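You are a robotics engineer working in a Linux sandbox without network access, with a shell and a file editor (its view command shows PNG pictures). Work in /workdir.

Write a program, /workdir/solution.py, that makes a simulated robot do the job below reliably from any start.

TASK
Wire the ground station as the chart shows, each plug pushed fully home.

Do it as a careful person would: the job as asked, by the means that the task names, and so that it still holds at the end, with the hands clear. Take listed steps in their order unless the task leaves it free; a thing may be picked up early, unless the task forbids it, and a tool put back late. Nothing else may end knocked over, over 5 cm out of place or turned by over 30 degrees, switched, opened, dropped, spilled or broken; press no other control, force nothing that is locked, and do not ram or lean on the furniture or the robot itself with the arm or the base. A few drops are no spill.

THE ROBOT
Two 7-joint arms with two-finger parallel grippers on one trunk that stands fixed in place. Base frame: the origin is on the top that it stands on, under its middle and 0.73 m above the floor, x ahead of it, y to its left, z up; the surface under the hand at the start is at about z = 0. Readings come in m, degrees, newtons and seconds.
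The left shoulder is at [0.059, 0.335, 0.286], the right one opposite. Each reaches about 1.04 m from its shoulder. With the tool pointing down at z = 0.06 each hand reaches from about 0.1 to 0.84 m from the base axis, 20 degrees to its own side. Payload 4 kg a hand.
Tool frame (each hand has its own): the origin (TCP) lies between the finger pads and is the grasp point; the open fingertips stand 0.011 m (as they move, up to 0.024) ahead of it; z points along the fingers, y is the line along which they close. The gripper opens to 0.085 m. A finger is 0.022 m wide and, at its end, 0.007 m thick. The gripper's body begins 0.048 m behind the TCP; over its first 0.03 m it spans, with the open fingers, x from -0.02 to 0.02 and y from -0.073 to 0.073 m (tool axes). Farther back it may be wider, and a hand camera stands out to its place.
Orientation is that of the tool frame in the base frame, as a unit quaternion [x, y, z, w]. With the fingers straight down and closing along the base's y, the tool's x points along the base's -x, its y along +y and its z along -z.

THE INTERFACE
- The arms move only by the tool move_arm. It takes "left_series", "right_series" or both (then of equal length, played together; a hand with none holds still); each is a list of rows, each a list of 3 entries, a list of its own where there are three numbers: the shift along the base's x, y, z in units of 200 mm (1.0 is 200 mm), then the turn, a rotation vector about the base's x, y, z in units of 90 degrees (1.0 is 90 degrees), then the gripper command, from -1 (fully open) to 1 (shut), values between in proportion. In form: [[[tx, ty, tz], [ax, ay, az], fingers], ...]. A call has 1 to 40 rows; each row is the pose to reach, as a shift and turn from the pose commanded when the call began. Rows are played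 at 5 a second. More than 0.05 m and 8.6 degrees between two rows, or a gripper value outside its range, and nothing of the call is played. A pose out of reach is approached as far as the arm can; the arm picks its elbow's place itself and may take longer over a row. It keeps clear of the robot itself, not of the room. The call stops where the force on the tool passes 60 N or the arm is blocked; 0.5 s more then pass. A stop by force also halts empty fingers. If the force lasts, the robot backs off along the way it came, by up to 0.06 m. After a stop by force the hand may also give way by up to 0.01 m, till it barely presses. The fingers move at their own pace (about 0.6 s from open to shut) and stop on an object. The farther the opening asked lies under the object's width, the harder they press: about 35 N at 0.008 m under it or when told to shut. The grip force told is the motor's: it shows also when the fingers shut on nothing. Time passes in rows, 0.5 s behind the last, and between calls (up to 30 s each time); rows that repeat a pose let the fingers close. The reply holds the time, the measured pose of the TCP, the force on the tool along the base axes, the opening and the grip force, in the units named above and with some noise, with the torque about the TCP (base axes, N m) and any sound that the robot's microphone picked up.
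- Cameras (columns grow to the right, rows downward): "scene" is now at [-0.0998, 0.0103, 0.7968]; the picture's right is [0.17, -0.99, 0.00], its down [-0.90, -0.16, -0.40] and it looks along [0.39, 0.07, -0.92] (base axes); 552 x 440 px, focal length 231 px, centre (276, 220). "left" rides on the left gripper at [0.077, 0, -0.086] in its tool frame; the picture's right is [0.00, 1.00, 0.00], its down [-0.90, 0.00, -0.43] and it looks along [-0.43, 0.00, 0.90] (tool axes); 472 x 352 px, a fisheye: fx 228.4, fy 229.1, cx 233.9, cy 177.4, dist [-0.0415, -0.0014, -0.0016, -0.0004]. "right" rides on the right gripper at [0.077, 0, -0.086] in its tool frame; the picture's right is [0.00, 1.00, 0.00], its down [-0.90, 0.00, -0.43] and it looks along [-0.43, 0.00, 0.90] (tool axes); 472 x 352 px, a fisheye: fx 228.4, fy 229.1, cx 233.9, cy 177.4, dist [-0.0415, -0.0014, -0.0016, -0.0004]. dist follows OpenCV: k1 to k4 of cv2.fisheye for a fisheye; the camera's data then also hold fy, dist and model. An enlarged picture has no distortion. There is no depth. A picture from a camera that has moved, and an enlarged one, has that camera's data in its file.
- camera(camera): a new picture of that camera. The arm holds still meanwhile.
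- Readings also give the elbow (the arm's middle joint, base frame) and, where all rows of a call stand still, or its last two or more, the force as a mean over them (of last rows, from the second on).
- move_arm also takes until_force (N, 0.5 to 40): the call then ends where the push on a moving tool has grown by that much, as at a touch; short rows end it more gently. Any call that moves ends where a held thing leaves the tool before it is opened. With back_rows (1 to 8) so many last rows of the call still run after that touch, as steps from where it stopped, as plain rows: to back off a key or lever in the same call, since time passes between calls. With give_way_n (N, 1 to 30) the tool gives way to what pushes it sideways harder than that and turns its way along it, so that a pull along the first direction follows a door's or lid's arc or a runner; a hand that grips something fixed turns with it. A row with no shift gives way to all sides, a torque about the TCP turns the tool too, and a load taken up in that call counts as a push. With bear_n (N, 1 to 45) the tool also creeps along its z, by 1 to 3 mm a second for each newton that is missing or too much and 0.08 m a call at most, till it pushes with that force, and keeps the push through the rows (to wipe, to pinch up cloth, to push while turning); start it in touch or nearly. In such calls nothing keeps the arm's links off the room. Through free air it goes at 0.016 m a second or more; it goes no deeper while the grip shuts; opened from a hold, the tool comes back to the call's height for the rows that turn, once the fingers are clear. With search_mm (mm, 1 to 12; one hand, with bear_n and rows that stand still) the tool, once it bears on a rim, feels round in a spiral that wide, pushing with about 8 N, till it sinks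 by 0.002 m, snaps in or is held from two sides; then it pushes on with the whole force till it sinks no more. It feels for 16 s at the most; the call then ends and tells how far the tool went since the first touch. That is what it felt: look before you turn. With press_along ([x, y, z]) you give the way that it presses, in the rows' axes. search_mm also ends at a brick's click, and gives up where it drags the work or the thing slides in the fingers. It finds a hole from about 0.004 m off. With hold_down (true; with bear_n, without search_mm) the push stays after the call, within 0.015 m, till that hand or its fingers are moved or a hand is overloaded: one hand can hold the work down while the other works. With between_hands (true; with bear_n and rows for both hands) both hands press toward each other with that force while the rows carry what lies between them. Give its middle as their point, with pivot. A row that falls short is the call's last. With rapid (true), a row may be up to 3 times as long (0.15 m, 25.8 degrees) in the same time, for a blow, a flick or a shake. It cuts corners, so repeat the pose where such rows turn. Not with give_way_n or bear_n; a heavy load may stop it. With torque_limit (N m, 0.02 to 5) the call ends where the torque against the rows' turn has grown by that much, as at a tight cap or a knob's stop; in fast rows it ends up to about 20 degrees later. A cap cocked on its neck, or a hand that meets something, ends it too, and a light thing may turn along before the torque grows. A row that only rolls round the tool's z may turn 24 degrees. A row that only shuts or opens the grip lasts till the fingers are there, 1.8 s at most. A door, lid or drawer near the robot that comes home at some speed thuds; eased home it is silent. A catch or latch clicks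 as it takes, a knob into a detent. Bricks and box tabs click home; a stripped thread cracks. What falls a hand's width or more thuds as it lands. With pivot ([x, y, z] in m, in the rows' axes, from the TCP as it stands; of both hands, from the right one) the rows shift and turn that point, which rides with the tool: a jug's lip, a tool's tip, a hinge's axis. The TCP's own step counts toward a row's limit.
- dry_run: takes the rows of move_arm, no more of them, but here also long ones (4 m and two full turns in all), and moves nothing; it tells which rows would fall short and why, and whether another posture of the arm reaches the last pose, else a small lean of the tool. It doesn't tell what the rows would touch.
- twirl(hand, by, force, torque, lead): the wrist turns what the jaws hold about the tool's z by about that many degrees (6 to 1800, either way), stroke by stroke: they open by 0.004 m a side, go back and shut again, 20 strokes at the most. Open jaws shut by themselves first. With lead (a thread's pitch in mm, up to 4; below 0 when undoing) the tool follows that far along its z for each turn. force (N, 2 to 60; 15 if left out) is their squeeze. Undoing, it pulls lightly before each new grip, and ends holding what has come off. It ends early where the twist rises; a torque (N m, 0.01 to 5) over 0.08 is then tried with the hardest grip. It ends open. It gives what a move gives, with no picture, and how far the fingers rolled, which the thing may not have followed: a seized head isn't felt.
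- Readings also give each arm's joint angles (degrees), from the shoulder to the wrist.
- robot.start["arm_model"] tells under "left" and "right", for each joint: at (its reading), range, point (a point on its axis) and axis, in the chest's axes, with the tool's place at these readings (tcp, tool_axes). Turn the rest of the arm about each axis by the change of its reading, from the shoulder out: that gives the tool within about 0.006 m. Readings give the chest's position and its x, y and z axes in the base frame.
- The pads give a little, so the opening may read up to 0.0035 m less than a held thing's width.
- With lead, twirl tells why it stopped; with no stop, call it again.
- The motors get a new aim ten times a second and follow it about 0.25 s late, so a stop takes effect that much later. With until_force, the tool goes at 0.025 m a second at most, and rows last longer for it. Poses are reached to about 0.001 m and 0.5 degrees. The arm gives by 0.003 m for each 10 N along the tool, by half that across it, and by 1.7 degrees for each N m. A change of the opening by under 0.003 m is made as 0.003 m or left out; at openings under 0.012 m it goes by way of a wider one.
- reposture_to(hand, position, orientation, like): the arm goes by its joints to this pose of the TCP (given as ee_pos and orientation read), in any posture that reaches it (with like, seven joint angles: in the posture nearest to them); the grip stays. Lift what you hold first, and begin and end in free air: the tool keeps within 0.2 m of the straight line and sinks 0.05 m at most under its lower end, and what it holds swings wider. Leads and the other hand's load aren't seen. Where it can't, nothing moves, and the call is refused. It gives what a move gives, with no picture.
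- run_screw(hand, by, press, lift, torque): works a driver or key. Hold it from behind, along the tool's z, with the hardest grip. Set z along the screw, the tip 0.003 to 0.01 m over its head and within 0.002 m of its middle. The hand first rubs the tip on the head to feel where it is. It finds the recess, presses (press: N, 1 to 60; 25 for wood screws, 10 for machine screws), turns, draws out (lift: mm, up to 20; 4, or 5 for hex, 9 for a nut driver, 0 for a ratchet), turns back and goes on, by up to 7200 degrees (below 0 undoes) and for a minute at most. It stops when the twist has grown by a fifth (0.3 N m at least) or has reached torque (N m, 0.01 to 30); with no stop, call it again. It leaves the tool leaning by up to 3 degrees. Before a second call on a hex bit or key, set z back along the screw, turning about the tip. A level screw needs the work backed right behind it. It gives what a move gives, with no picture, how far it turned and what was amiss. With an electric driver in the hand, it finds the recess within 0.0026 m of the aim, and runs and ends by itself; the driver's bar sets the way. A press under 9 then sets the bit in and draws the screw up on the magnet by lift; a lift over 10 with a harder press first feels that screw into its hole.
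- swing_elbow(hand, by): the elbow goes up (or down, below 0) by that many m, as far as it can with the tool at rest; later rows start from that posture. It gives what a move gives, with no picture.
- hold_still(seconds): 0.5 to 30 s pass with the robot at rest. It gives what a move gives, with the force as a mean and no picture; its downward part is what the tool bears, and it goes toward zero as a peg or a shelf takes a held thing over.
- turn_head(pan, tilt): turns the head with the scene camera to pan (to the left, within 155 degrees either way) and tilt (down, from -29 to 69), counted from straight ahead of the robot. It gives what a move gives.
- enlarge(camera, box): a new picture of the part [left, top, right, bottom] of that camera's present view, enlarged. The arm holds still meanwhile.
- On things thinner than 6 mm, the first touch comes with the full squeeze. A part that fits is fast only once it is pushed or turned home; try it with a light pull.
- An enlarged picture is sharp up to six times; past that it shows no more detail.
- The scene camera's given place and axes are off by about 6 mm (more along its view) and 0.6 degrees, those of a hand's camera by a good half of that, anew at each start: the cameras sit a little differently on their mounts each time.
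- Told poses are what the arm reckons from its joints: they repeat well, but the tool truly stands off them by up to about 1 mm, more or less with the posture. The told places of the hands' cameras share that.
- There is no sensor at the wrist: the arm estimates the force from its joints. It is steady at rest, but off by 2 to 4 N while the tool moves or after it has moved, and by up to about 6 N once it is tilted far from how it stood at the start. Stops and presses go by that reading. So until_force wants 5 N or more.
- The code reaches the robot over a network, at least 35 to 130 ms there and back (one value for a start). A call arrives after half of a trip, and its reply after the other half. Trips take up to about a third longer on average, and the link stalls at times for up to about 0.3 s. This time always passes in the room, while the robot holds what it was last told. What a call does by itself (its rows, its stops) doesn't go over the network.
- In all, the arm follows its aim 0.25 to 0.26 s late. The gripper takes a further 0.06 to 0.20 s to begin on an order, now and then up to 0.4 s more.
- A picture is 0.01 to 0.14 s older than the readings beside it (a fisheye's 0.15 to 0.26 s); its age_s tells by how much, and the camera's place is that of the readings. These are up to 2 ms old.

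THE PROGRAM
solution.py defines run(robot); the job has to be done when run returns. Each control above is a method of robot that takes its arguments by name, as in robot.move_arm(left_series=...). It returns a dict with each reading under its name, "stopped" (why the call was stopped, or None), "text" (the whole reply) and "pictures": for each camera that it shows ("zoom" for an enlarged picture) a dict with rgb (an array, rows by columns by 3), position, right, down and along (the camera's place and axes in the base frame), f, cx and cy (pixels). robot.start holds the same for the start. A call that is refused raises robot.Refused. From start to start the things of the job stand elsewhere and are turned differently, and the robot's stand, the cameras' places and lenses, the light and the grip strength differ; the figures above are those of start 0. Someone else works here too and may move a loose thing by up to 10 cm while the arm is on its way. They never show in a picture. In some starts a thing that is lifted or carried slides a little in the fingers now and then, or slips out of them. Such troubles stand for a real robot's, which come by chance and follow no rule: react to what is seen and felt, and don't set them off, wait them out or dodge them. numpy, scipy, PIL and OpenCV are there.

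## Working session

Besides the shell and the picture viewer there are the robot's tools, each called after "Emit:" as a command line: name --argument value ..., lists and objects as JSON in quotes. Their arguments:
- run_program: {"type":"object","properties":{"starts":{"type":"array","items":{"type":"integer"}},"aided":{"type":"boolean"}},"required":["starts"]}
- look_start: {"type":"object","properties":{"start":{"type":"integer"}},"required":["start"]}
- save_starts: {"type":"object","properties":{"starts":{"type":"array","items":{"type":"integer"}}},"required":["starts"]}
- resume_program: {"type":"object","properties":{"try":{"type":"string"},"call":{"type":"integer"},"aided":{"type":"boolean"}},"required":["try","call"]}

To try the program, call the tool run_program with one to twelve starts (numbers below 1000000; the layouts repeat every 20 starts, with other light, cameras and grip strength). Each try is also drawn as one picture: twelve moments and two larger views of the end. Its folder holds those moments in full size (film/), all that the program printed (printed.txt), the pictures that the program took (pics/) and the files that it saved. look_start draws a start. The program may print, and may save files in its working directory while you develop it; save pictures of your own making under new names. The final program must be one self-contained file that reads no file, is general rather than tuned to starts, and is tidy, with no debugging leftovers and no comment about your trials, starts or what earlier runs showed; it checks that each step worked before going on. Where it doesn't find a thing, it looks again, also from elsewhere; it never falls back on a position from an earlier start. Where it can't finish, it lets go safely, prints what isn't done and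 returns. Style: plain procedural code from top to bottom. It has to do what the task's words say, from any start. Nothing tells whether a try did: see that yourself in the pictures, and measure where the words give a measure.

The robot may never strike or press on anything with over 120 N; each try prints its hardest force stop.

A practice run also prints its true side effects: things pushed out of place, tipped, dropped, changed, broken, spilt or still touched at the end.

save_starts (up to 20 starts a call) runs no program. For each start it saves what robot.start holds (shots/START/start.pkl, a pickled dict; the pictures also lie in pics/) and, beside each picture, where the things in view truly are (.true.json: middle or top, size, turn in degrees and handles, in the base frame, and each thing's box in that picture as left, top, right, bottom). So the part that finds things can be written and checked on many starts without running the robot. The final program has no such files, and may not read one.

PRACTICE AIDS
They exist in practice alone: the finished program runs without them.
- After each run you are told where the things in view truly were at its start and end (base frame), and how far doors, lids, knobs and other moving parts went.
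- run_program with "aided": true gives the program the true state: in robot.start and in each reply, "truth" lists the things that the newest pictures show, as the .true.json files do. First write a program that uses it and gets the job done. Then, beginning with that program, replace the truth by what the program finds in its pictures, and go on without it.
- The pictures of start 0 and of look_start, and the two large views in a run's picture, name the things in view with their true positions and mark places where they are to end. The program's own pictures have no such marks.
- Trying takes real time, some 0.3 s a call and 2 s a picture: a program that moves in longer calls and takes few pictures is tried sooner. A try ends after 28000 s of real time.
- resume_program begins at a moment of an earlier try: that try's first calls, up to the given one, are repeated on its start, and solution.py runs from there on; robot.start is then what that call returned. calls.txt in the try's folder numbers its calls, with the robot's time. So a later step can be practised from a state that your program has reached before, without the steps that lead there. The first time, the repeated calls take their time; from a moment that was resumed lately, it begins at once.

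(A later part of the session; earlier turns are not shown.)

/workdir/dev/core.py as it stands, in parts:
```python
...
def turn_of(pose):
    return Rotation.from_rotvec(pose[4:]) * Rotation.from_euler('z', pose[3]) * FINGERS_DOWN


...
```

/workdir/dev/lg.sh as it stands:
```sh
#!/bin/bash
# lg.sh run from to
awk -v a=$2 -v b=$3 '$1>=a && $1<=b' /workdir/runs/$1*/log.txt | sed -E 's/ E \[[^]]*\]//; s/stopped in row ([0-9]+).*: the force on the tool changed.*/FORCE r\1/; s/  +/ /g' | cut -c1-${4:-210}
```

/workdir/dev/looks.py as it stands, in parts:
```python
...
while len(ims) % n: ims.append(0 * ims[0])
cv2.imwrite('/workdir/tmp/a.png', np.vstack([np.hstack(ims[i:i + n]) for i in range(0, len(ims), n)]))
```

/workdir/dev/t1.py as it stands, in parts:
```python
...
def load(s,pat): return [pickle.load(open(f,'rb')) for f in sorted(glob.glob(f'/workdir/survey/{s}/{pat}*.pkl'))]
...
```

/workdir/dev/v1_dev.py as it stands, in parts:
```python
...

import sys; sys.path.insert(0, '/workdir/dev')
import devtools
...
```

```bash
cd /workdir && dev/lg.sh 013 55 147 200 | grep -v LOOK | head -120
```

```text
 56 74.0 STEP R (-89,-79,-56;0.82) right tips 1.8 open 21 lean 0 run None to 7 cost 1.31 2.8s
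 56 74.0 take []
 57 83.1 > r 18 [0.3813, -0.066, 0.0806] F [-0.6, -0.3, 0.1] w 0.0207 J [10, 40, -42, 109, 38, 44, 49] 2.4s
 57 83.1 sight_plug [right]
 58 83.1 true [ 0.384 -0.071 0.006] 90 in tool [-5.8 -0.8 74.6]
 58 83.1 = {score=0.9053 colour=0 heading=-0.9948 socket=None centre=[ 0.3838 -0.0722 0.006 ]}
 59 84.8 > r 3 [0.3814, -0.068, 0.0423] F [0.8, -1.6, -0.4] w 0.0207 J [13, 44, -37, 111, 42, 39, 45] 1.2s
 60 86.5 > r 6 {'until_force': 8} [0.3811, -0.068, 0.0268] F [1.1, -0.8, 0.1] w 0.0207 J [14, 45, -37, 111, 44, 38, 42] 1.6s
 61 87.9 > r 3 [0.3812, -0.068, 0.027] F [1.1, -0.9, 0.6] w 0.0121 J [14, 45, -37, 111, 44, 38, 42] 1.5s
 61 87.9 = True
 61 87.9 plug_in []
 62 91.3 > r 14 [0.418, -0.1233, 0.062] F [-0.4, -1.3, -0.3] w 0.0121 J [-5, 49, -55, 110, 52, 51, 101] 7.1s
 62 91.3 see_hold [right 0]
 63 91.3 true [ 0.422 -0.123 0.041] 90 in tool [-4.1 0.3 21. ]
 63 91.3 = {nose=[-0.018 0. 0.0202] lean=0}
 64 92.8 > r 4 [0.441, -0.1225, 0.0619] F [0.1, -1.5, -1.0] w 0.0121 J [-5, 50, -54, 106, 52, 52, 104] 2.4s
 65 93.8 > r 2 [0.4397, -0.1224, 0.0619] F [0.1, -1.7, -0.8] w 0.0121 J [-5, 50, -54, 106, 52, 52, 104] 1.3s
 65 93.8 push_home [right 7]
 66 95.9 > r 9 {'until_force': 7} [0.45, -0.1212, 0.0631] F [0.5, 2.1, -1.4] w 0.0121 J [-6, 52, -56, 104, 52, 54, 106] FORCE r7
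 67 98.3 > r 9 {'until_force': 20} [0.4563, -0.1212, 0.0631] F [-12.8, -0.8, 5.4] w 0.0121 J [-6, 52, -56, 102, 51, 55, 108] snap 3.6s
 67 98.3 = True
 68 100.1 > r 3 [0.4562, -0.1212, 0.0631] F [1.1, -1.2, -0.3] w 0.0207 J [-6, 52, -56, 102, 51, 55, 108] 1.7s
 69 101.5 > r 4 [0.4642, -0.1226, 0.1175] F [1.1, -0.7, -0.9] w 0.0207 J [-8, 48, -60, 99, 46, 61, 112] 1.1s
 70 102.5 > r 2 [0.4574, -0.1214, 0.1184] F [0.8, -1.4, -0.6] w 0.0207 J [-8, 47, -60, 99, 46, 61, 112] 0.8s
 70 102.5 sight_plug [right]
 71 102.5 true [ 0.46 -0.121 0.042] 89 in tool [-3.7 0.2 76.4]
 71 102.5 = {score=0.8402 colour=0 heading=0.0001305 socket=7 centre=[ 0.4609 -0.1221 0.042 ]}
 71 102.5 = True
 72 106.6 > r 16 [0.2813, -0.5362, 0.2197] F [0.3, -0.8, -0.3] w 0.0207 J [-93, 12, -57, 116, 12, 57, 106] 3.2s
 75 106.6 STEP R (-120,241,85;0.82) left tips 1.8 open 21 lean 0 run None to 3 cost 0.00 2.5s
 75 106.6 take []
 76 113.9 > l 13 [0.3518, 0.2453, 0.0813] F [-0.4, 0.8, 0.4] w 0.0216 J [1, 24, -18, 130, 16, 27, 61] 2.7s
 76 113.9 sight_plug [left]
 77 113.9 true [0.353 0.251 0.006] 90 in tool [-5.8 -0.8 75.3]
 77 113.9 = {score=0.903 colour=0 heading=1.501 socket=None centre=[0.3531 0.2515 0.006 ]}
 78 115.4 > l 3 [0.3527, 0.2465, 0.0421] F [-0.2, 0.2, 0.3] w 0.0216 J [5, 30, -13, 132, 20, 19, 57] 1.3s
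 79 117.0 > l 5 {'until_force': 8} [0.3533, 0.2464, 0.0264] F [0.7, -0.1, -1.2] w 0.0216 J [7, 33, -10, 132, 21, 15, 56] 1.4s
 80 118.6 > l 3 [0.3533, 0.2464, 0.0265] F [0.8, -0.1, -0.9] w 0.0121 J [7, 33, -10, 132, 21, 15, 56] 2.0s
 80 118.6 = True
 80 118.6 plug_in []
 81 122.6 > l 17 [0.4193, 0.0957, 0.0621] F [-0.5, 0.5, -1.4] w 0.0121 J [7, 42, -39, 107, 38, 43, 112] 7.8s
 81 122.6 see_hold [left 0]
 82 122.6 true [0.424 0.096 0.042] 90 in tool [-4.7 0.4 20.1]
 82 122.6 = {nose=[-0.018 0. 0.0202] lean=0}
 83 124.1 > l 4 [0.4412, 0.0958, 0.0619] F [0.6, 1.1, -1.2] w 0.0121 J [6, 44, -39, 103, 38, 46, 114] 2.0s
 83 124.1 push_home [left 3]
 84 125.7 > l 8 {'until_force': 7} [0.4498, 0.0951, 0.0624] F [1.7, -0.5, -1.2] w 0.0121 J [6, 45, -39, 102, 38, 46, 115] FORCE r5
 85 128.1 > l 9 {'until_force': 20} [0.4561, 0.0949, 0.0626] F [-12.3, 1.6, 3.5] w 0.0121 J [5, 46, -39, 100, 37, 48, 117] snap 3.3s
 85 128.1 = True
 86 129.9 > l 3 [0.456, 0.0949, 0.0626] F [-0.3, 0.6, -0.3] w 0.0207 J [5, 46, -39, 100, 37, 48, 117] 1.5s
 87 131.3 > l 4 [0.4635, 0.0959, 0.1173] F [0.2, -1.3, -1.1] w 0.0207 J [3, 41, -43, 97, 33, 55, 120] 1.4s
 88 132.3 > l 2 [0.4571, 0.094, 0.1174] F [1.8, -0.5, -0.4] w 0.0207 J [3, 41, -43, 97, 33, 55, 120] 0.6s
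 88 132.3 sight_plug [left]
 89 132.3 true [0.46 0.095 0.042] 89 in tool [-3.6 1.5 75.4]
 89 132.3 = {score=0.793 colour=0 heading=0.0001305 socket=3 centre=[0.4598 0.0958 0.042 ]}
 89 132.3 = True
 90 136.4 > l 16 [0.2808, 0.5354, 0.2197] F [1.3, -1.0, -0.1] w 0.0207 J [-59, 6, -18, 117, 2, 56, 117] 2.5s
 93 136.4 STEP Y (-111,-193,-79;0.74) right tips 1.8 open 21 lean 0 run None to 8 cost 1.58 1.7s
 93 136.4 take []
 94 143.8 > r 15 [0.3606, -0.1791, 0.081] F [0.7, -1.2, -0.9] w 0.0207 J [-5, 33, -43, 124, 39, 37, 34] 2.3s
 94 143.8 sight_plug [right]
 95 143.8 true [ 0.362 -0.188 0.006] 90 in tool [-9.1 -0.5 75. ]
 95 143.8 = {score=0.8954 colour=1 heading=-1.379 socket=None centre=[ 0.3621 -0.1862 0.006 ]}
 96 145.3 > r 3 [0.3605, -0.1817, 0.0425] F [1.1, -1.6, -0.6] w 0.0207 J [0, 37, -36, 125, 46, 30, 28] 0.8s
 97 147.1 > r 6 {'until_force': 8} [0.3617, -0.1811, 0.0256] F [0.5, -0.3, -0.3] w 0.0207 J [1, 39, -33, 126, 49, 27, 26] 1.1s
 98 148.7 > r 3 [0.3617, -0.1811, 0.0256] F [0.0, -0.5, -0.2] w 0.0121 J [1, 39, -33, 126, 49, 27, 26] 2.0s
 98 148.7 = True
 98 148.7 plug_in []
 99 152.5 > r 16 [0.4187, -0.1923, 0.0625] F [0.5, -1.2, -0.9] w 0.0121 J [-18, 50, -61, 115, 58, 52, 103] 8.9s
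 99 152.5 see_hold [right 1]
 100 152.5 true [ 0.425 -0.192 0.043] 91 in tool [-6.4 0.4 19.5]
 100 152.5 = {nose=[-0.018 0. 0.0202] lean=0}
 101 153.8 > r 3 [0.4357, -0.1916, 0.0621] F [0.6, -0.1, -1.5] w 0.0121 J [-18, 51, -61, 113, 58, 53, 105] 1.7s
 101 153.8 push_home [right 8]
 102 155.9 > r 10 {'until_force': 7} [0.4502, -0.191, 0.0613] F [0.9, 0.0, -3.2] w 0.0121 J [-18, 53, -61, 109, 57, 55, 109] FORCE r8
 103 158.3 > r 9 {'until_force': 20} [0.456, -0.1909, 0.0618] F [-14.7, 0.6, 0.1] w 0.0121 J [-18, 53, -61, 108, 56, 56, 110] snap 2.5s
 103 158.3 = True
 104 160.3 > r 3 [0.456, -0.1909, 0.0617] F [0.2, -0.4, -1.5] w 0.0207 J [-18, 53, -61, 108, 56, 56, 110] 1.5s
 105 161.7 > r 4 [0.4648, -0.1917, 0.1177] F [0.3, -0.7, -1.2] w 0.0207 J [-20, 48, -66, 104, 50, 62, 115] 0.7s
 106 162.7 > r 2 [0.4563, -0.1915, 0.1167] F [0.4, -0.4, -1.0] w 0.0207 J [-20, 48, -66, 105, 50, 62, 115] 0.5s
 106 162.7 sight_plug [right]
 107 162.7 true [ 0.463 -0.191 0.042] 90 in tool [-7.6 0.3 74.6]
 107 162.7 = {score=0.827 colour=1 heading=-0.01732 socket=8 centre=[ 0.4609 -0.1924 0.042 ]}
 107 162.7 = True
 108 166.8 > r 16 [0.2821, -0.5354, 0.2205] F [0.0, -1.1, -0.9] w 0.0207 J [-100, 17, -70, 116, 18, 59, 99] 1.9s
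 111 166.8 STEP Y (-166,168,95;0.79) left tips 1.8 open 21 lean 0 run None to 4 cost 0.00 1.6s
 111 166.8 take []
 112 174.1 > l 15 [0.3058, 0.1726, 0.0817] F [0.5, 0.6, -1.4] w 0.0207 J [10, 25, -28, 132, 25, 27, 24] 1.8s
 112 174.1 sight_plug [left]
 113 174.1 true [0.306 0.181 0.006] 90 in tool [-8.2 -1. 75.7]
 113 174.1 = {score=0.8986 colour=1 heading=1.658 socket=None centre=[0.3066 0.178 0.006 ]}
 114 175.5 > l 3 [0.3065, 0.1737, 0.0418] F [0.2, 0.0, -0.4] w 0.0207 J [16, 31, -20, 134, 32, 19, 19] 0.8s
 115 177.1 > l 5 {'until_force': 8} [0.3076, 0.1726, 0.0267] F [0.6, 0.6, -1.2] w 0.0207 J [19, 33, -16, 134, 35, 16, 17] 1.0s
 116 178.5 > l 3 [0.3077, 0.1726, 0.0268] F [0.9, 0.4, -1.0] w 0.0121 J [19, 33, -16, 134, 35, 16, 17] 1.3s
 116 178.5 = True
 116 178.5 plug_in []
 117 182.7 > l 18 [0.4198, 0.0436, 0.0618] F [2.4, 0.3, -0.8] w 0.0121 J [7, 50, -50, 101, 48, 53, 100] 9.9s
 117 182.7 see_hold [left 1]
 118 182.7 true [0.429 0.044 0.04 ] 107 in tool [-9.3 0.4 21.7]
 118 182.7 = {nose=[-0.018 0. 0.0202] lean=0}
 119 184.0 > l 3 [0.4371, 0.0432, 0.0621] F [0.3, 0.6, -2.3] w 0.0121 J [7, 51, -50, 98, 48, 54, 102] 2.1s
 119 184.0 push_home [left 4]
 120 185.4 > l 10 {'until_force': 7} [0.4409, 0.0434, 0.0619] F [-1.1, 1.2, -2.3] w 0.0121 J [7, 52, -50, 97, 48, 55, 103] FORCE r4
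 121 202.6 > l 3 {'bear_n': 20, 'search_mm': 5} [0.4451, 0.043, 0.0566] F [-7.7, -2.8, -1.7] w 0.0121 J [7, 54, -50, 94, 46, 57, 106] [[0.004, -0.0002, -0.0052]] 23.9s
 121 202.6 = False
 122 204.6 > l 3 [0.4451, 0.0429, 0.0566] F [0.3, 1.2, -0.6] w 0.0207 J [7, 54, -50, 94, 46, 57, 106] 2.2s
 123 206.0 > l 4 [0.4526, 0.0439, 0.1122] F [1.7, -0.1, -3.0] w 0.0207 J [6, 49, -53, 90, 41, 64, 109] 0.9s
 124 207.0 > l 2 [0.4474, 0.0423, 0.1117] F [1.7, -0.3, -2.2] w 0.0207 J [6, 49, -53, 90, 41, 64, 109] 0.5s
 124 207.0 sight_plug [left]
 125 207.0 = False
 126 211.3 > l 17 [0.2812, 0.5359, 0.2202] F [0.9, 0.9, -0.8] w 0.0207 J [-80, 8, -40, 117, 6, 56, 113] 2.6s
 129 211.3 STEP Y (-28,38,-2;0.69) left tips 1.8 open 21 lean 0 run None to 4 cost 0.00 1.5s
 129 211.3 take []
 130 219.2 > l 19 [0.44, 0.048, 0.0806] F [-0.1, 0.1, -0.5] w 0.0207 J [6, 49, -51, 97, 45, 55, 107] 2.7s
 130 219.2 sight_plug [left]
 131 219.2 true [0.448 0.048 0.006] 90 in tool [-7.7 0.3 74.6]
 131 219.2 = {score=0.8952 colour=1 heading=0.03491 socket=None centre=[0.4461 0.049 0.006 ]}
 132 220.7 > l 3 [0.441, 0.0495, 0.0422] F [0.8, -1.1, 0.5] w 0.0207 J [7, 52, -47, 98, 48, 51, 101] 0.8s
 133 222.5 > l 6 {'until_force': 8} [0.441, 0.0484, 0.0261] F [0.2, -0.7, 0.3] w 0.0207 J [9, 53, -45, 99, 50, 49, 99] 1.1s
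 134 224.1 > l 3 [0.441, 0.0484, 0.0261] F [0.3, -0.7, 0.1] w 0.0121 J [9, 53, -45, 99, 50, 49, 99] 1.1s
```

```bash
cd /workdir && cat > tmp/hs.py <<'E'
import sys, glob, pickle, cv2, numpy as np
sys.path.insert(0,'/workdir/dev')
from core import *
fs=sorted(glob.glob('/workdir/runs/%s*/*hand.pkl'%sys.argv[1]))
ims=[]
for f in fs:
    d=pickle.load(open(f,'rb'))
    if abs(d['radius']-float(sys.argv[2]))>1e-6: continue
    im=cv2.resize(d['picture']['rgb'][...,::-1],(352,352))
    t=d['truth']
    s=f.split('/')[-1][:3]
    if t: s+=' %s %s'%((turn_of(d['pose']).inv().apply(t[1]-d['pose'][:3])*1000).round(1), t[2])
    cv2.putText(im,s,(3,15),0,0.45,(255,255,255),1); ims.append(im)
n=5
while len(ims)%n: ims.append(0*ims[0])
cv2.imwrite('/workdir/tmp/a.png',np.vstack([np.hstack(ims[i:i+n]) for i in range(0,len(ims),n)]))
E
python tmp/hs.py 013 0.026
```

```text
(no output)
```

View /workdir/tmp/a.png

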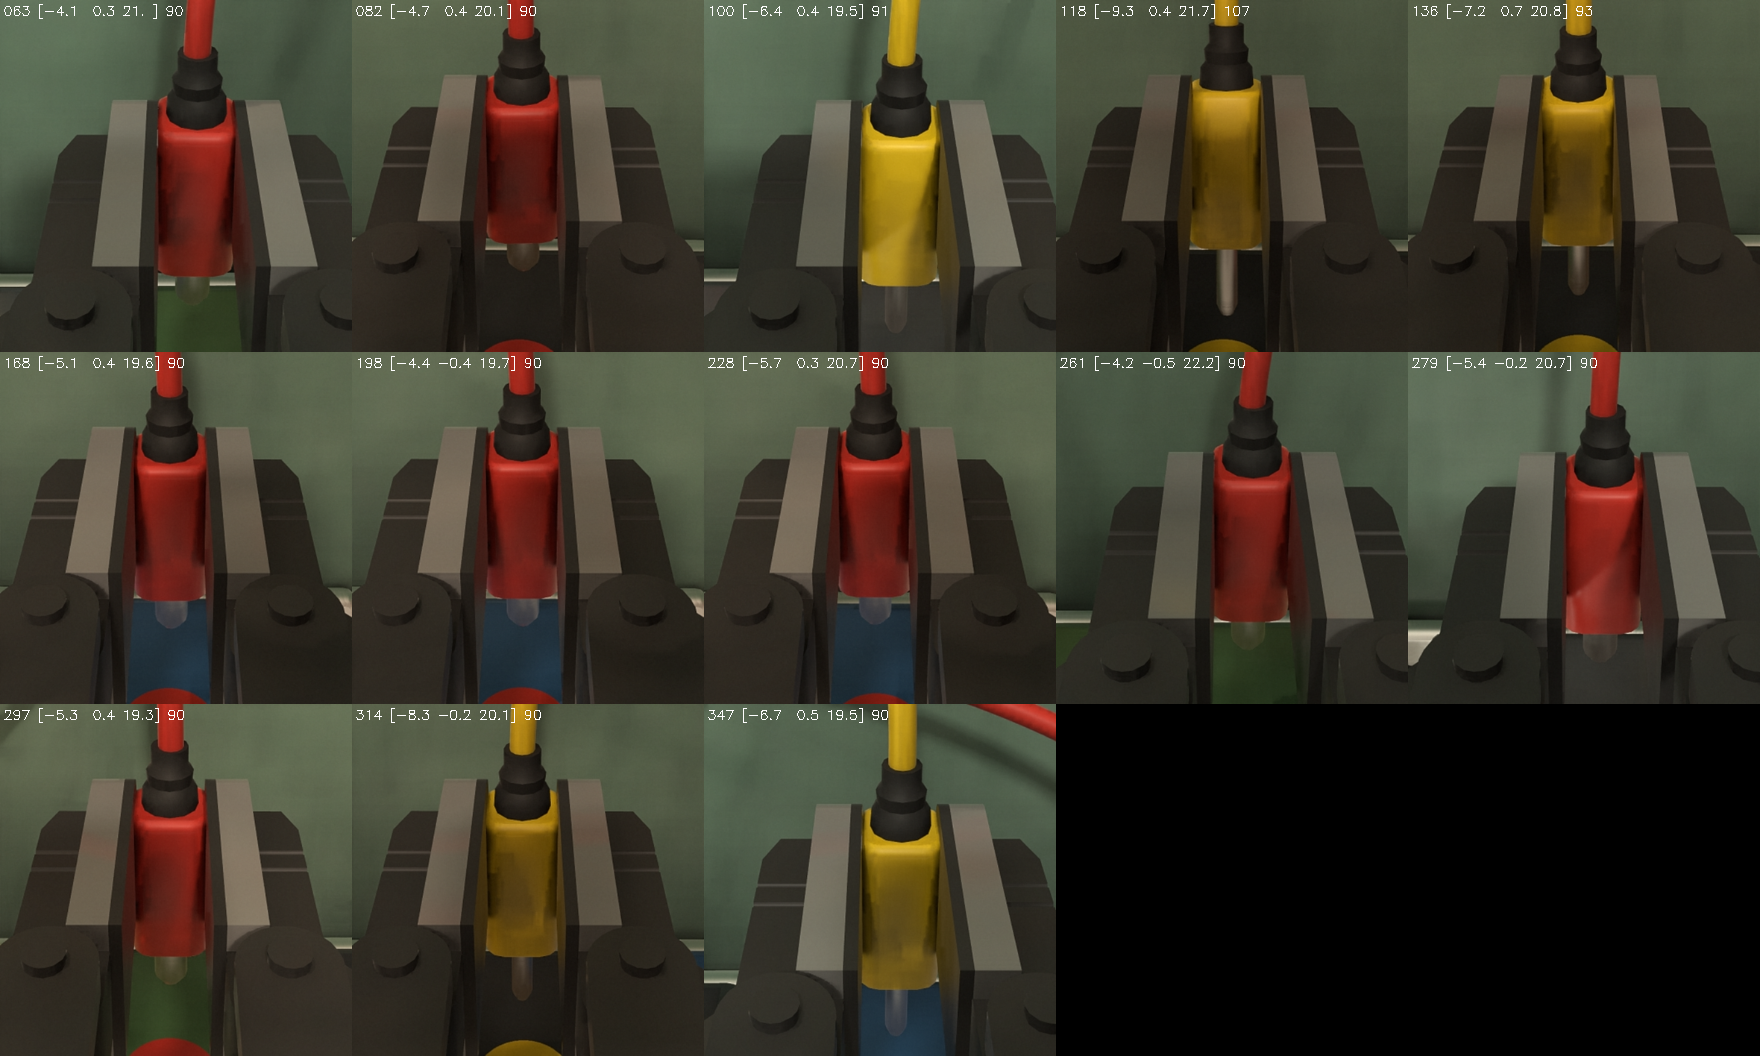

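```bash
cd /workdir && ls runs/013_start0 | grep -v "hand.pkl\|look\." ; sed -n 64,72p runs/013_start0/calls.txt | cut -c1-300; grep -o "E \[[^]]*\]" runs/013_start0/log.txt | tr -d 'E[],' | awk '{if($3<mz||NR==1){mz=$3;l=$0}} END{print l}'; python - <<'E'
import json,glob
for s in range(20):
    T=json.load(open(glob.glob(f'/workdir/shots/{s}/pics/*scene.true.json')[0]))
    T=T if isinstance(T,list) else T.get('things',T)
    if s==0:
        for t in T: print({k:v for k,v in t.items() if k!='box'})
    print(s,sorted({t['centre'][2] for t in T if 'plug' in t['name'] and 'centre' in t}),end='; ')
E
cat > solution.py <<'E'
def run(robot):
    def show(r):
        print(r['text'][:700].replace('\n', ' | ')); print()
    r = robot.move_arm(right_series=[[[0.01 * min(k, 7), 0, 0], [0, 0, 0], 1] for k in range(1, 10)], until_force=20)
    show(r)
    r = robot.hold_still(seconds=0.5)
    print(r['right_ee_pos'], r['right_contact_force'])
    r = robot.move_arm(right_series=[[[-0.005, 0, 0], [0, 0, 0], 1]] * 3)
    print(r['right_ee_pos'], r['right_contact_force'], r['stopped'])
    r = robot.move_arm(right_series=[[[-0.015, 0, 0], [0, 0, 0], 1]] * 3)
    print(r['right_ee_pos'], r['right_contact_force'], r['stopped'])
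    r = robot.move_arm(right_series=[[[-0.015, 0, 0], [0, 0, 0], 1]] * 3)
    print(r['right_ee_pos'], r['right_contact_force'], r['stopped'])
E
```

```text
calls.txt
film
film.png
log.txt
pics
printed.txt
solution.py
64 92.8 s move_arm
65 93.8 s move_arm
66 95.9 s move_arm
67 98.3 s move_arm
68 100.1 s move_arm
69 101.5 s move_arm
70 102.5 s move_arm
71 102.5 s enlarge
72 106.6 s move_arm
 0.4 0.57 0.35
{'name': 'power lead', 'centre': [0.204, 0.091, 0.003], 'corners': [[0.191, 0.29, 0.006], [0.217, -0.109, 0.006], [0.217, -0.109, 0.006], [0.191, 0.29, 0.006]], 'top_z': 0.006}
{'name': 'power plug', 'centre': [0.19, 0.311, 0.006], 'size': [0.012, 0.012, 0.045], 'yaw': -36.0, 'tilt': 90, 'foot_top_z': [0.0, 0.012]}
{'name': 'power plug', 'centre': [0.218, -0.13, 0.006], 'size': [0.012, 0.012, 0.045], 'yaw': -29.0, 'tilt': 90, 'foot_top_z': [0.0, 0.012]}
{'name': 'video lead', 'centre': [0.243, -0.014, 0.003], 'corners': [[0.217, 0.184, 0.006], [0.239, -0.213, 0.006], [0.239, -0.213, 0.006], [0.217, 0.184, 0.006]], 'top_z': 0.006}
{'name': 'video plug', 'centre': [0.212, 0.207, 0.006], 'size': [0.012, 0.012, 0.049], 'yaw': 70.0, 'tilt': 90, 'foot_top_z': [0.0, 0.012]}
{'name': 'video plug', 'centre': [0.234, -0.236, 0.006], 'size': [0.012, 0.012, 0.049], 'yaw': 14.0, 'tilt': 90, 'foot_top_z': [0.0, 0.012]}
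{'name': 'power lead', 'centre': [0.312, -0.092, 0.004], 'corners': [[0.288, -0.29, 0.006], [0.288, -0.29, 0.006], [0.339, 0.106, 0.006], [0.339, 0.106, 0.006]], 'top_z': 0.006}
{'name': 'power plug', 'centre': [0.341, 0.127, 0.006], 'size': [0.012, 0.012, 0.045], 'yaw': 29.0, 'tilt': 90, 'foot_top_z': [0.0, 0.012]}
{'name': 'power plug', 'centre': [0.285, -0.311, 0.006], 'size': [0.012, 0.012, 0.045], 'yaw': -130.0, 'tilt': 90, 'foot_top_z': [0.0, 0.012]}
{'name': 'video lead', 'centre': [0.32, 0.031, 0.003], 'corners': [[0.299, 0.229, 0.006], [0.358, -0.165, 0.006], [0.358, -0.165, 0.006], [0.299, 0.229, 0.006]], 'top_z': 0.006}
{'name': 'video plug', 'centre': [0.297, 0.253, 0.006], 'size': [0.012, 0.012, 0.049], 'yaw': -71.0, 'tilt': 90, 'foot_top_z': [0.0, 0.012]}
{'name': 'video plug', 'centre': [0.362, -0.188, 0.006], 'size': [0.012, 0.012, 0.049], 'yaw': -39.0, 'tilt': 90, 'foot_top_z': [0.0, 0.012]}
{'name': 'power lead', 'centre': [0.379, 0.077, 0.003], 'corners': [[0.36, 0.276, 0.006], [0.399, -0.122, 0.006], [0.399, -0.122, 0.006], [0.36, 0.276, 0.006]], 'top_z': 0.006}
{'name': 'power plug', 'centre': [0.357, 0.298, 0.006], 'size': [0.012, 0.012, 0.045], 'yaw': -63.0, 'tilt': 90, 'foot_top_z': [0.0, 0.012]}
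{'name': 'power plug', 'centre': [0.401, -0.143, 0.006], 'size': [0.012, 0.012, 0.045], 'yaw': -45.0, 'tilt': 90, 'foot_top_z': [0.0, 0.012]}
{'name': 'wiring chart', 'centre': [0.643, 0.008, 0.133], 'size': [0.42, 0.183, 0.265], 'yaw': -89.0, 'tilt': 0, 'foot_top_z': [0.0, 0.265]}
0 [0.006]; 1 [0.006]; 2 [0.006]; 3 [0.006]; 4 [0.006, 0.008]; 5 [0.006]; 6 [0.006]; 7 [0.006]; 8 [0.006]; 9 [0.006]; 10 [0.006]; 11 [0.006]; 12 [0.006]; 13 [0.006]; 14 [0.006]; 15 [0.006]; 16 [0.006]; 17 [0.006]; 18 [0.006]; 19 [0.006]; 
```

Emit:
resume_program --try "013_start0" --call 66

```text
start 0: the program ran to its end; ended at 103 s after 5 calls; force stops 0; side effects: gs lead4 b is still touched; picture: runs/014_start0/film.png
truly, at the start (base frame, m): power lead middle [0.204, 0.091, 0.003]; power plug middle [0.19, 0.311, 0.006], turned -36.0 degrees; power plug middle [0.218, -0.13, 0.006], turned -29.0 degrees; video lead middle [0.243, -0.014, 0.003]; video plug middle [0.212, 0.207, 0.006], turned 70.0 degrees; video plug middle [0.234, -0.236, 0.006], turned 14.0 degrees; power lead middle [0.312, -0.092, 0.004]; power plug middle [0.341, 0.127, 0.006], turned 29.0 degrees; power plug middle [0.285, -0.311, 0.006], turned -130.0 degrees; video lead middle [0.32, 0.031, 0.003]; video plug middle [0.297, 0.253, 0.006], turned -71.0 degrees; video plug middle [0.362, -0.188, 0.006], turned -39.0 degrees; power lead middle [0.379, 0.077, 0.003]; power plug middle [0.357, 0.298, 0.006], turned -63.0 degrees; power plug middle [0.401, -0.143, 0.006], turned -45.0 degrees; wiring chart middle [0.643, 0.008, 0.133], turned -89.0 degrees
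truly, at the end (base frame, m): power lead middle [0.204, 0.091, 0.003]; power plug middle [0.19, 0.311, 0.006], turned -36.0 degrees; power plug middle [0.218, -0.13, 0.006], turned -29.0 degrees; video lead middle [0.243, -0.014, 0.003]; video plug middle [0.212, 0.207, 0.006], turned 70.0 degrees; video plug middle [0.234, -0.236, 0.006], turned 14.0 degrees; power lead middle [0.311, -0.091, 0.004]; power plug middle [0.341, 0.128, 0.006], turned 116.0 degrees; power plug middle [0.285, -0.311, 0.006], turned -159.0 degrees; video lead middle [0.319, 0.031, 0.003]; video plug middle [0.297, 0.253, 0.006], turned -67.0 degrees; video plug middle [0.362, -0.188, 0.006], turned 22.0 degrees; power lead middle [0.363, 0.035, 0.011]; power plug middle [0.353, 0.251, 0.006], turned 9.0 degrees; power plug middle [0.46, -0.121, 0.042], turned -77.0 degrees; wiring chart middle [0.643, 0.008, 0.133], turned -89.0 degrees
time_s: 98.3 | left_ee_pos: [0.2817, 0.5354, 0.2206] | left_orientation: [0.775, -0.631, -0.001, -0.003] | left_contact_force: [0.6, -1.3, 0.8] | left_mean force: [0.65, -1.4, 0.85] | left_ft_torque: [0.26, 0.02, -0.09] | left_gripper_width: 0.0216 | left_grip_force: 0.0 | left_joint angles: [-45.7, 5.4, -3.0, 118.3, 0.5, 56.0, 120.7] | left_elbow: [0.0839, 0.362, 0.7049] | right_ee_pos: [0.4564, -0.1212, 0.063] | right_orientation: [-0.003, 1.0, 0.001, -0.008] | right_contact_force: [-13.8, -0.2, 4.8] | right_mean force: [-13.8, -0.18, 4.86] | right_ft_torque: [-0.01, 0.17, -0.06] | right_gripper_width: 0.0121 | right_grip_force: 34.9 | right_joint angles: [-6.1, 52.5, -56.1, 102.6, 51.9, 55.8, 108.1] | right_elbow: [0.3881, 

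[0.4564, -0.1212, 0.063] [-13.7, -0.1, 4.9]
[0.4564, -0.1211, 0.063] [-12.0, 0.0, 4.2] None
[0.4563, -0.1212, 0.0629] [-6.5, 0.8, 2.5] None
[0.4562, -0.1212, 0.0628] [-0.2, 2.3, -1.4] None
```

```bash
cd /workdir && cat dev/t1.py; sed -n 1,40p dev/t3.py; cut -c1-200 runs/012_start25/log.txt | head -60
```

```text
import sys, glob, pickle, json, time; sys.path.insert(0,'/workdir/dev')
from core import *
def load(s,pat): return [pickle.load(open(f,'rb')) for f in sorted(glob.glob(f'/workdir/survey/{s}/{pat}*.pkl'))]
if __name__=='__main__':
    ims=[]
    for s in range(20):
        t=time.time(); st=find_station(load(s,'find')); t=time.time()-t
        st2=find_station(load(s,'table'))
        T=json.load(open(f'shots/{s}/pics/000_scene.true.json'))['things']
        pl=to_station(st2,np.array([t['centre'] for t in T if 'plug' in t['name']]))
        ch=[to_station(st2,t['centre']).round(3) for t in T if 'chart' in t['name']]
        print(s,st['origin'].round(3)[:2],np.degrees(st['yaw']).round(1),len(st['seen']),len(st2['seen']),np.linalg.norm(st['origin']-st2['origin']).round(4),'%.2fs'%t,ch,np.sort(pl[:,0])[::-1][:4].round(3))
        U,V=np.meshgrid(np.arange(0.06,-0.34,-0.001),np.arange(0.42,-0.44,-0.001),indexing='ij')
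        im,ok=resample(load(s,'table'),to_base(st2,U,V,0.003))
        im=np.clip(im*110/np.median(im[...,1]),0,255).astype(np.uint8)[...,::-1].copy()
        cv2.putText(im,str(s),(5,25),0,0.8,(255,255,255),2); ims.append(im)
    for k in range(2): cv2.imwrite(f'tmp/m{k}.png',np.vstack([np.hstack(ims[i:i+2]) for i in range(k*10,k*10+10,2)]))
import sys; sys.path.insert(0,'/workdir/dev')
from t1 import *
def truth(s):
    T=json.load(open(f'/workdir/shots/{s}/pics/000_scene.true.json'))['things']
    return T
ims=[]
for s in map(int,sys.argv[1:]) if sys.argv[1:] else range(20):
    pics=load(s,'table'); st=find_station(pics); t=time.time()
    view=top_view(pics,to_base(st,0.06,0.44,0.004),st['yaw'],(420,900),0.001)
    uv=to_station(st,view['points'])
    plugs=loose_plugs(view,(uv[...,0]<-0.004)&(uv[...,1]>-0.39),0.2); t1=time.time()-t
    print(s,len(plugs),np.round([p['score'] for p in plugs],2),'%.1fs'%t1)
    plugs=[p for p in plugs if p['score']>0.5]
    im=np.clip(view['rgb']*110/np.median(view['rgb'][...,1]),0,255).astype(np.uint8)[...,::-1].copy()
    out=[]
    for p in plugs:
        others=[q for q in plugs if q is not p and q['colour']==p['colour']]
        joins,_=follow_cord(view,p,others); o=np.argsort([j[0] for j in joins]); path=joins[o[0]][1]
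        L=np.linalg.norm(np.diff(path[:-2],axis=0),axis=1).sum()+np.linalg.norm(path[-1]-path[-3])
        out.append('%.1f/%.0f(%.0f)'%(joins[o[0]][0],min(joins[o[1]][0],99),L*1000))
        cv2.polylines(im,[np.round(view_place(view,path)[:,::-1]).astype(np.int32)],False,(255,255,255))
        cv2.arrowedLine(im,*[tuple(np.round(view_place(view,q)[::-1]).astype(int)) for q in (p['centre'],p['centre']+0.03*heading_vector(p['heading']))],(255,0,0))
    print('    ',' '.join(out),'%.1fs'%(time.time()-t-t1)); ims.append(im[40:380])
if len(ims)%2: ims.append(0*ims[0])
cv2.imwrite('tmp/a.png',np.vstack([np.hstack(ims[i:i+2]) for i in range(0,min(len(ims),10),2)]))
   0    0.0 locate_station []
   6    1.1 = {origin=[0.4676 0.162 0.  ] yaw=-0.7818}
   6    1.1 choose_wrist [left]
   7    4.9   > l 12  [0.3263, 0.5762, 0.2857] F [-0.4, -0.3, 0.6] w 0.0853 J [-21, 9, 24, 101, -4, 70, -137] E [0.12, 0.36, 0.7]    2.0s
   9    8.0   > l 12  [0.3373, 0.447, 0.2868] F [-0.1, 1.1, 0.6] w 0.0853 J [-9, 0, 14, 110, 0, 69, -142] E [0.06, 0.34, 0.71]    1.5s
  11   11.1   > l 12  [0.4319, 0.5682, 0.2849] F [-0.7, -1.0, 0.6] w 0.0853 J [-18, 19, 20, 87, -7, 74, -135] E [0.2, 0.38, 0.68]    1.7s
  12   22.4   > l 0  [0.4318, 0.5684, 0.2854] F [0.3, -0.8, 0.8] w 0.0853 J [-19, 19, 19, 87, 173, -74, 44] E [0.19, 0.38, 0.68]    6.6s
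  13   23.3   > l 0  [0.432, 0.5682, 0.2859] F [0.2, -1.0, 0.9] w 0.0853 J [-19, 19, 19, 87, 173, -74, 44] E [0.19, 0.38, 0.68]    0.9s
  14   26.4 > l 12  [0.2822, 0.5355, 0.22] F [0.6, 0.0, 0.3] w 0.0853 J [-5, 6, 41, 119, 175, -56, -12] E [0.11, 0.34, 0.7]    2.2s
  14   26.4 choose_wrist [right]
  15   28.8 > r 9  [0.2348, -0.0923, 0.2203] F [-0.7, -1.1, 0.8] w 0.0853 J [53, 4, 0, 119, 0, 56, 120] E [0.08, -0.31, 0.71]    1.7s
  15   28.8 look_at_chart []
  19   30.1 = [[0 6] [1 2] [3 7] [4 8] [5 9]]
  19   30.1 measure_station [left]
  21   35.6   > l 20  [0.2669, 0.0541, 0.0823] F [0.3, 0.0, 0.1] w 0.0853 J [72, 27, 25, 124, 158, -32, 41] E [0.13, 0.14, 0.66]    3.1s
  22   35.6   ring 9 [309.398  218.3082]
  24   37.9   > l 7  [0.2498, 0.0207, 0.1168] F [0.4, -0.1, -0.4] w 0.0853 J [85, 26, 36, 119, 157, -41, 10] E [0.08, 0.14, 0.66]    1.9s
  25   37.9   ring 9 [307.4828 260.7935]
  26   37.9   > dry left hand would fall short: row 3, 4, 5, 6 (row 3: the arm would meet the other arm; short by 0.005 m and 4.0 degrees; no clear posture reaches the la
  28   40.6   > l 9  [0.3772, 0.1655, 0.0816] F [0.5, 0.5, 0.3] w 0.0853 J [55, 31, 39, 122, 147, -37, 22] E [0.19, 0.15, 0.64]    2.1s
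  29   40.6   ring 5 [279.6159 260.3314]
  31   42.9   > l 7  [0.4105, 0.1826, 0.1174] F [-1.5, -1.1, 0.2] w 0.0853 J [48, 27, 34, 116, 157, -43, 45] E [0.2, 0.19, 0.66]    1.6s
  32   42.9   ring 5 [314.1601 264.2238]
  34   45.1   > l 7  [0.426, 0.2151, 0.0819] F [-0.7, -0.4, 1.1] w 0.0853 J [34, 30, 24, 117, 159, -36, 76] E [0.24, 0.21, 0.65]    1.6s
  35   45.1   ring 5 [313.7527 218.7492]
  37   48.2   > l 11  [0.6244, 0.4133, 0.0819] F [0.2, -0.8, 0.0] w 0.0853 J [6, 49, 28, 77, 155, -59, 98] E [0.38, 0.3, 0.55]    2.1s
  38   48.2   ring 0 [316.7868 221.1702]
  40   50.4   > l 7  [0.6067, 0.38, 0.1175] F [0.2, 1.1, -0.1] w 0.0853 J [14, 45, 36, 81, 151, -61, 71] E [0.36, 0.26, 0.58]    1.5s
  41   50.4   ring 0 [311.863  269.3974]
  43   52.8   > l 7  [0.5745, 0.363, 0.0818] F [0.0, -0.4, 0.6] w 0.0853 J [20, 47, 42, 91, 143, -56, 49] E [0.35, 0.23, 0.57]    1.7s
  44   52.8   ring 0 [276.7798 265.3826]
  45   56.4   > l 14  [0.2814, 0.5358, 0.2202] F [0.1, -0.6, -0.7] w 0.0211 J [26, 18, 87, 119, 159, -61, 9] E [0.19, 0.28, 0.68]    3.0s
  45   56.4   fit [ 0.2 -2.3  2.3  2.1 -0.1  0.4 12.9  4.8 -4.5] res [ 1.5 -0.4  2.  -0.3 -0.1  0.6 -0.3 -0.3 -1.5  0.5 -0.1 -0.1 -1.4  0.8  0.1 -0.7  0.1 -0.8  0.8  0.3 -0.   0.1  0.6  0.2 -0.1]
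  45   56.4 = {origin=[0.4805 0.1669 0.  ] yaw=-0.7863}
  45   56.4 measure_station [right]
  47   60.0   > r 14  [0.4276, 0.2146, 0.081] F [-0.1, -1.0, 1.1] w 0.0853 J [61, 59, 14, 51, -13, 70, 57] E [0.24, -0.01, 0.5]    2.6s
  48   60.0   ring 5 None
  50   62.3   > r 7  [0.4101, 0.183, 0.1181] F [-0.7, -1.3, 1.5] w 0.0853 J [59, 51, 9, 61, -8, 67, 84] E [0.23, -0.05, 0.55]    1.5s
  51   62.3   ring 5 [338.4592 269.3035]
  53   64.5   > r 7  [0.3772, 0.1645, 0.0815] F [0.0, -0.7, 1.3] w 0.0853 J [59, 49, 3, 72, -2, 58, 107] E [0.23, -0.06, 0.56]    1.5s
  54   64.5   ring 5 [303.0723 267.2971]
  56   66.6   > r 6  [0.3043, 0.0922, 0.0818] F [-0.8, -2.4, 1.1] w 0.0853 J [61, 39, 2, 95, -2, 45, 105] E [0.19, -0.1, 0.61]    1.6s
  57   66.6   ring 7 [302.8199 261.767 ]
  59   68.8   > r 7  [0.3369, 0.1081, 0.1176] F [-0.6, -0.1, 0.1] w 0.0853 J [64, 39, 10, 87, -8, 54, 84] E [0.18, -0.09, 0.61]    1.7s
  60   68.8   ring 7 [338.2619 267.5414]
  62   71.1   > r 7  [0.3539, 0.1413, 0.0822] F [-1.7, -2.7, 1.4] w 0.0853 J [67, 46, 16, 80, -14, 54, 59] E [0.18, -0.05, 0.57]    1.2s
  63   71.1   ring 7 None
  65   73.3   > r 7  [0.2668, 0.0536, 0.0816] F [-1.4, -2.3, 2.8] w 0.0853 J [72, 34, 16, 106, -13, 40, 58] E [0.14, -0.1, 0.63]    1.2s
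  66   73.3   ring 9 [332.2451 219.4766]
  68   75.6   > r 7  [0.2496, 0.0212, 0.1172] F [0.6, 0.3, 0.5] w 0.0853 J [68, 26, 9, 111, -7, 42, 80] E [0.14, -0.15, 0.66]    1.2s
  69   75.6   ring 9 [335.8856 265.4546]
  71   77.8   > r 7  [0.2176, 0.004, 0.0817] F [0.6, -1.2, 1.9] w 0.0853 J [66, 28, 2, 119, -1, 32, 100] E [0.14, -0.15, 0.66]    1.3s
  72   77.8   ring 9 [304.7266 260.6288]
  73   80.2   > r 8  [0.2349, -0.0922, 0.2204] F [-0.9, 0.1, -0.4] w 0.0208 J [54, 4, 1, 119, 0, 56, 119] E [0.08, -0.3, 0.7]    1.5s
  73   80.2   fit [-2.6 -3.   0.7  1.6 -6.5 -4.4 14.5  6.3 -3.3] res [-0.7  0.1 -0.4 -1.1 -0.8  0.1 -1.4  0.1  0.6 -0.3  0.6 -0.2  2.8  1.4 -0.9 -1.   0.2  0.3 -1.1 -0.7  0.7  0.3 -0.1]
  73   80.2 = {origin=[0.4821 0.1684 0.  ] yaw=-0.7852}
  73   80.2 correct_head_camera [{origin=[0.4805 0.1669 0.  ] yaw=-0.7863}]
  75   80.2   fit [-0.5 -1.6 -0.7  8.7 -1.   2.4] res [-0.2 -0.   0.1 -0.2  0.3  0.2 -0.  -0.   0.   0.   0.1  0.2 -0.2 -0.3 -0.1  0.1 -0.1 -0.3 -0.1  0.9 -0.1  0.2]
  76   82.0 > l 3  [0.2814, 0.5357, 0.2201] F [-0.2, -0.1, -1.0] w 0.0124 J [26, 18, 87, 119, 159, -61, 9] E [0.19, 0.28, 0.68]    1.2s
  78   83.9 > r 3  [0.235, -0.0921, 0.2203] F [-0.7, -0.1, -0.5] w 0.0121 J [54, 4, 1, 119, 0, 56, 120] E [0.08, -0.3, 0.7]    0.9s
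```

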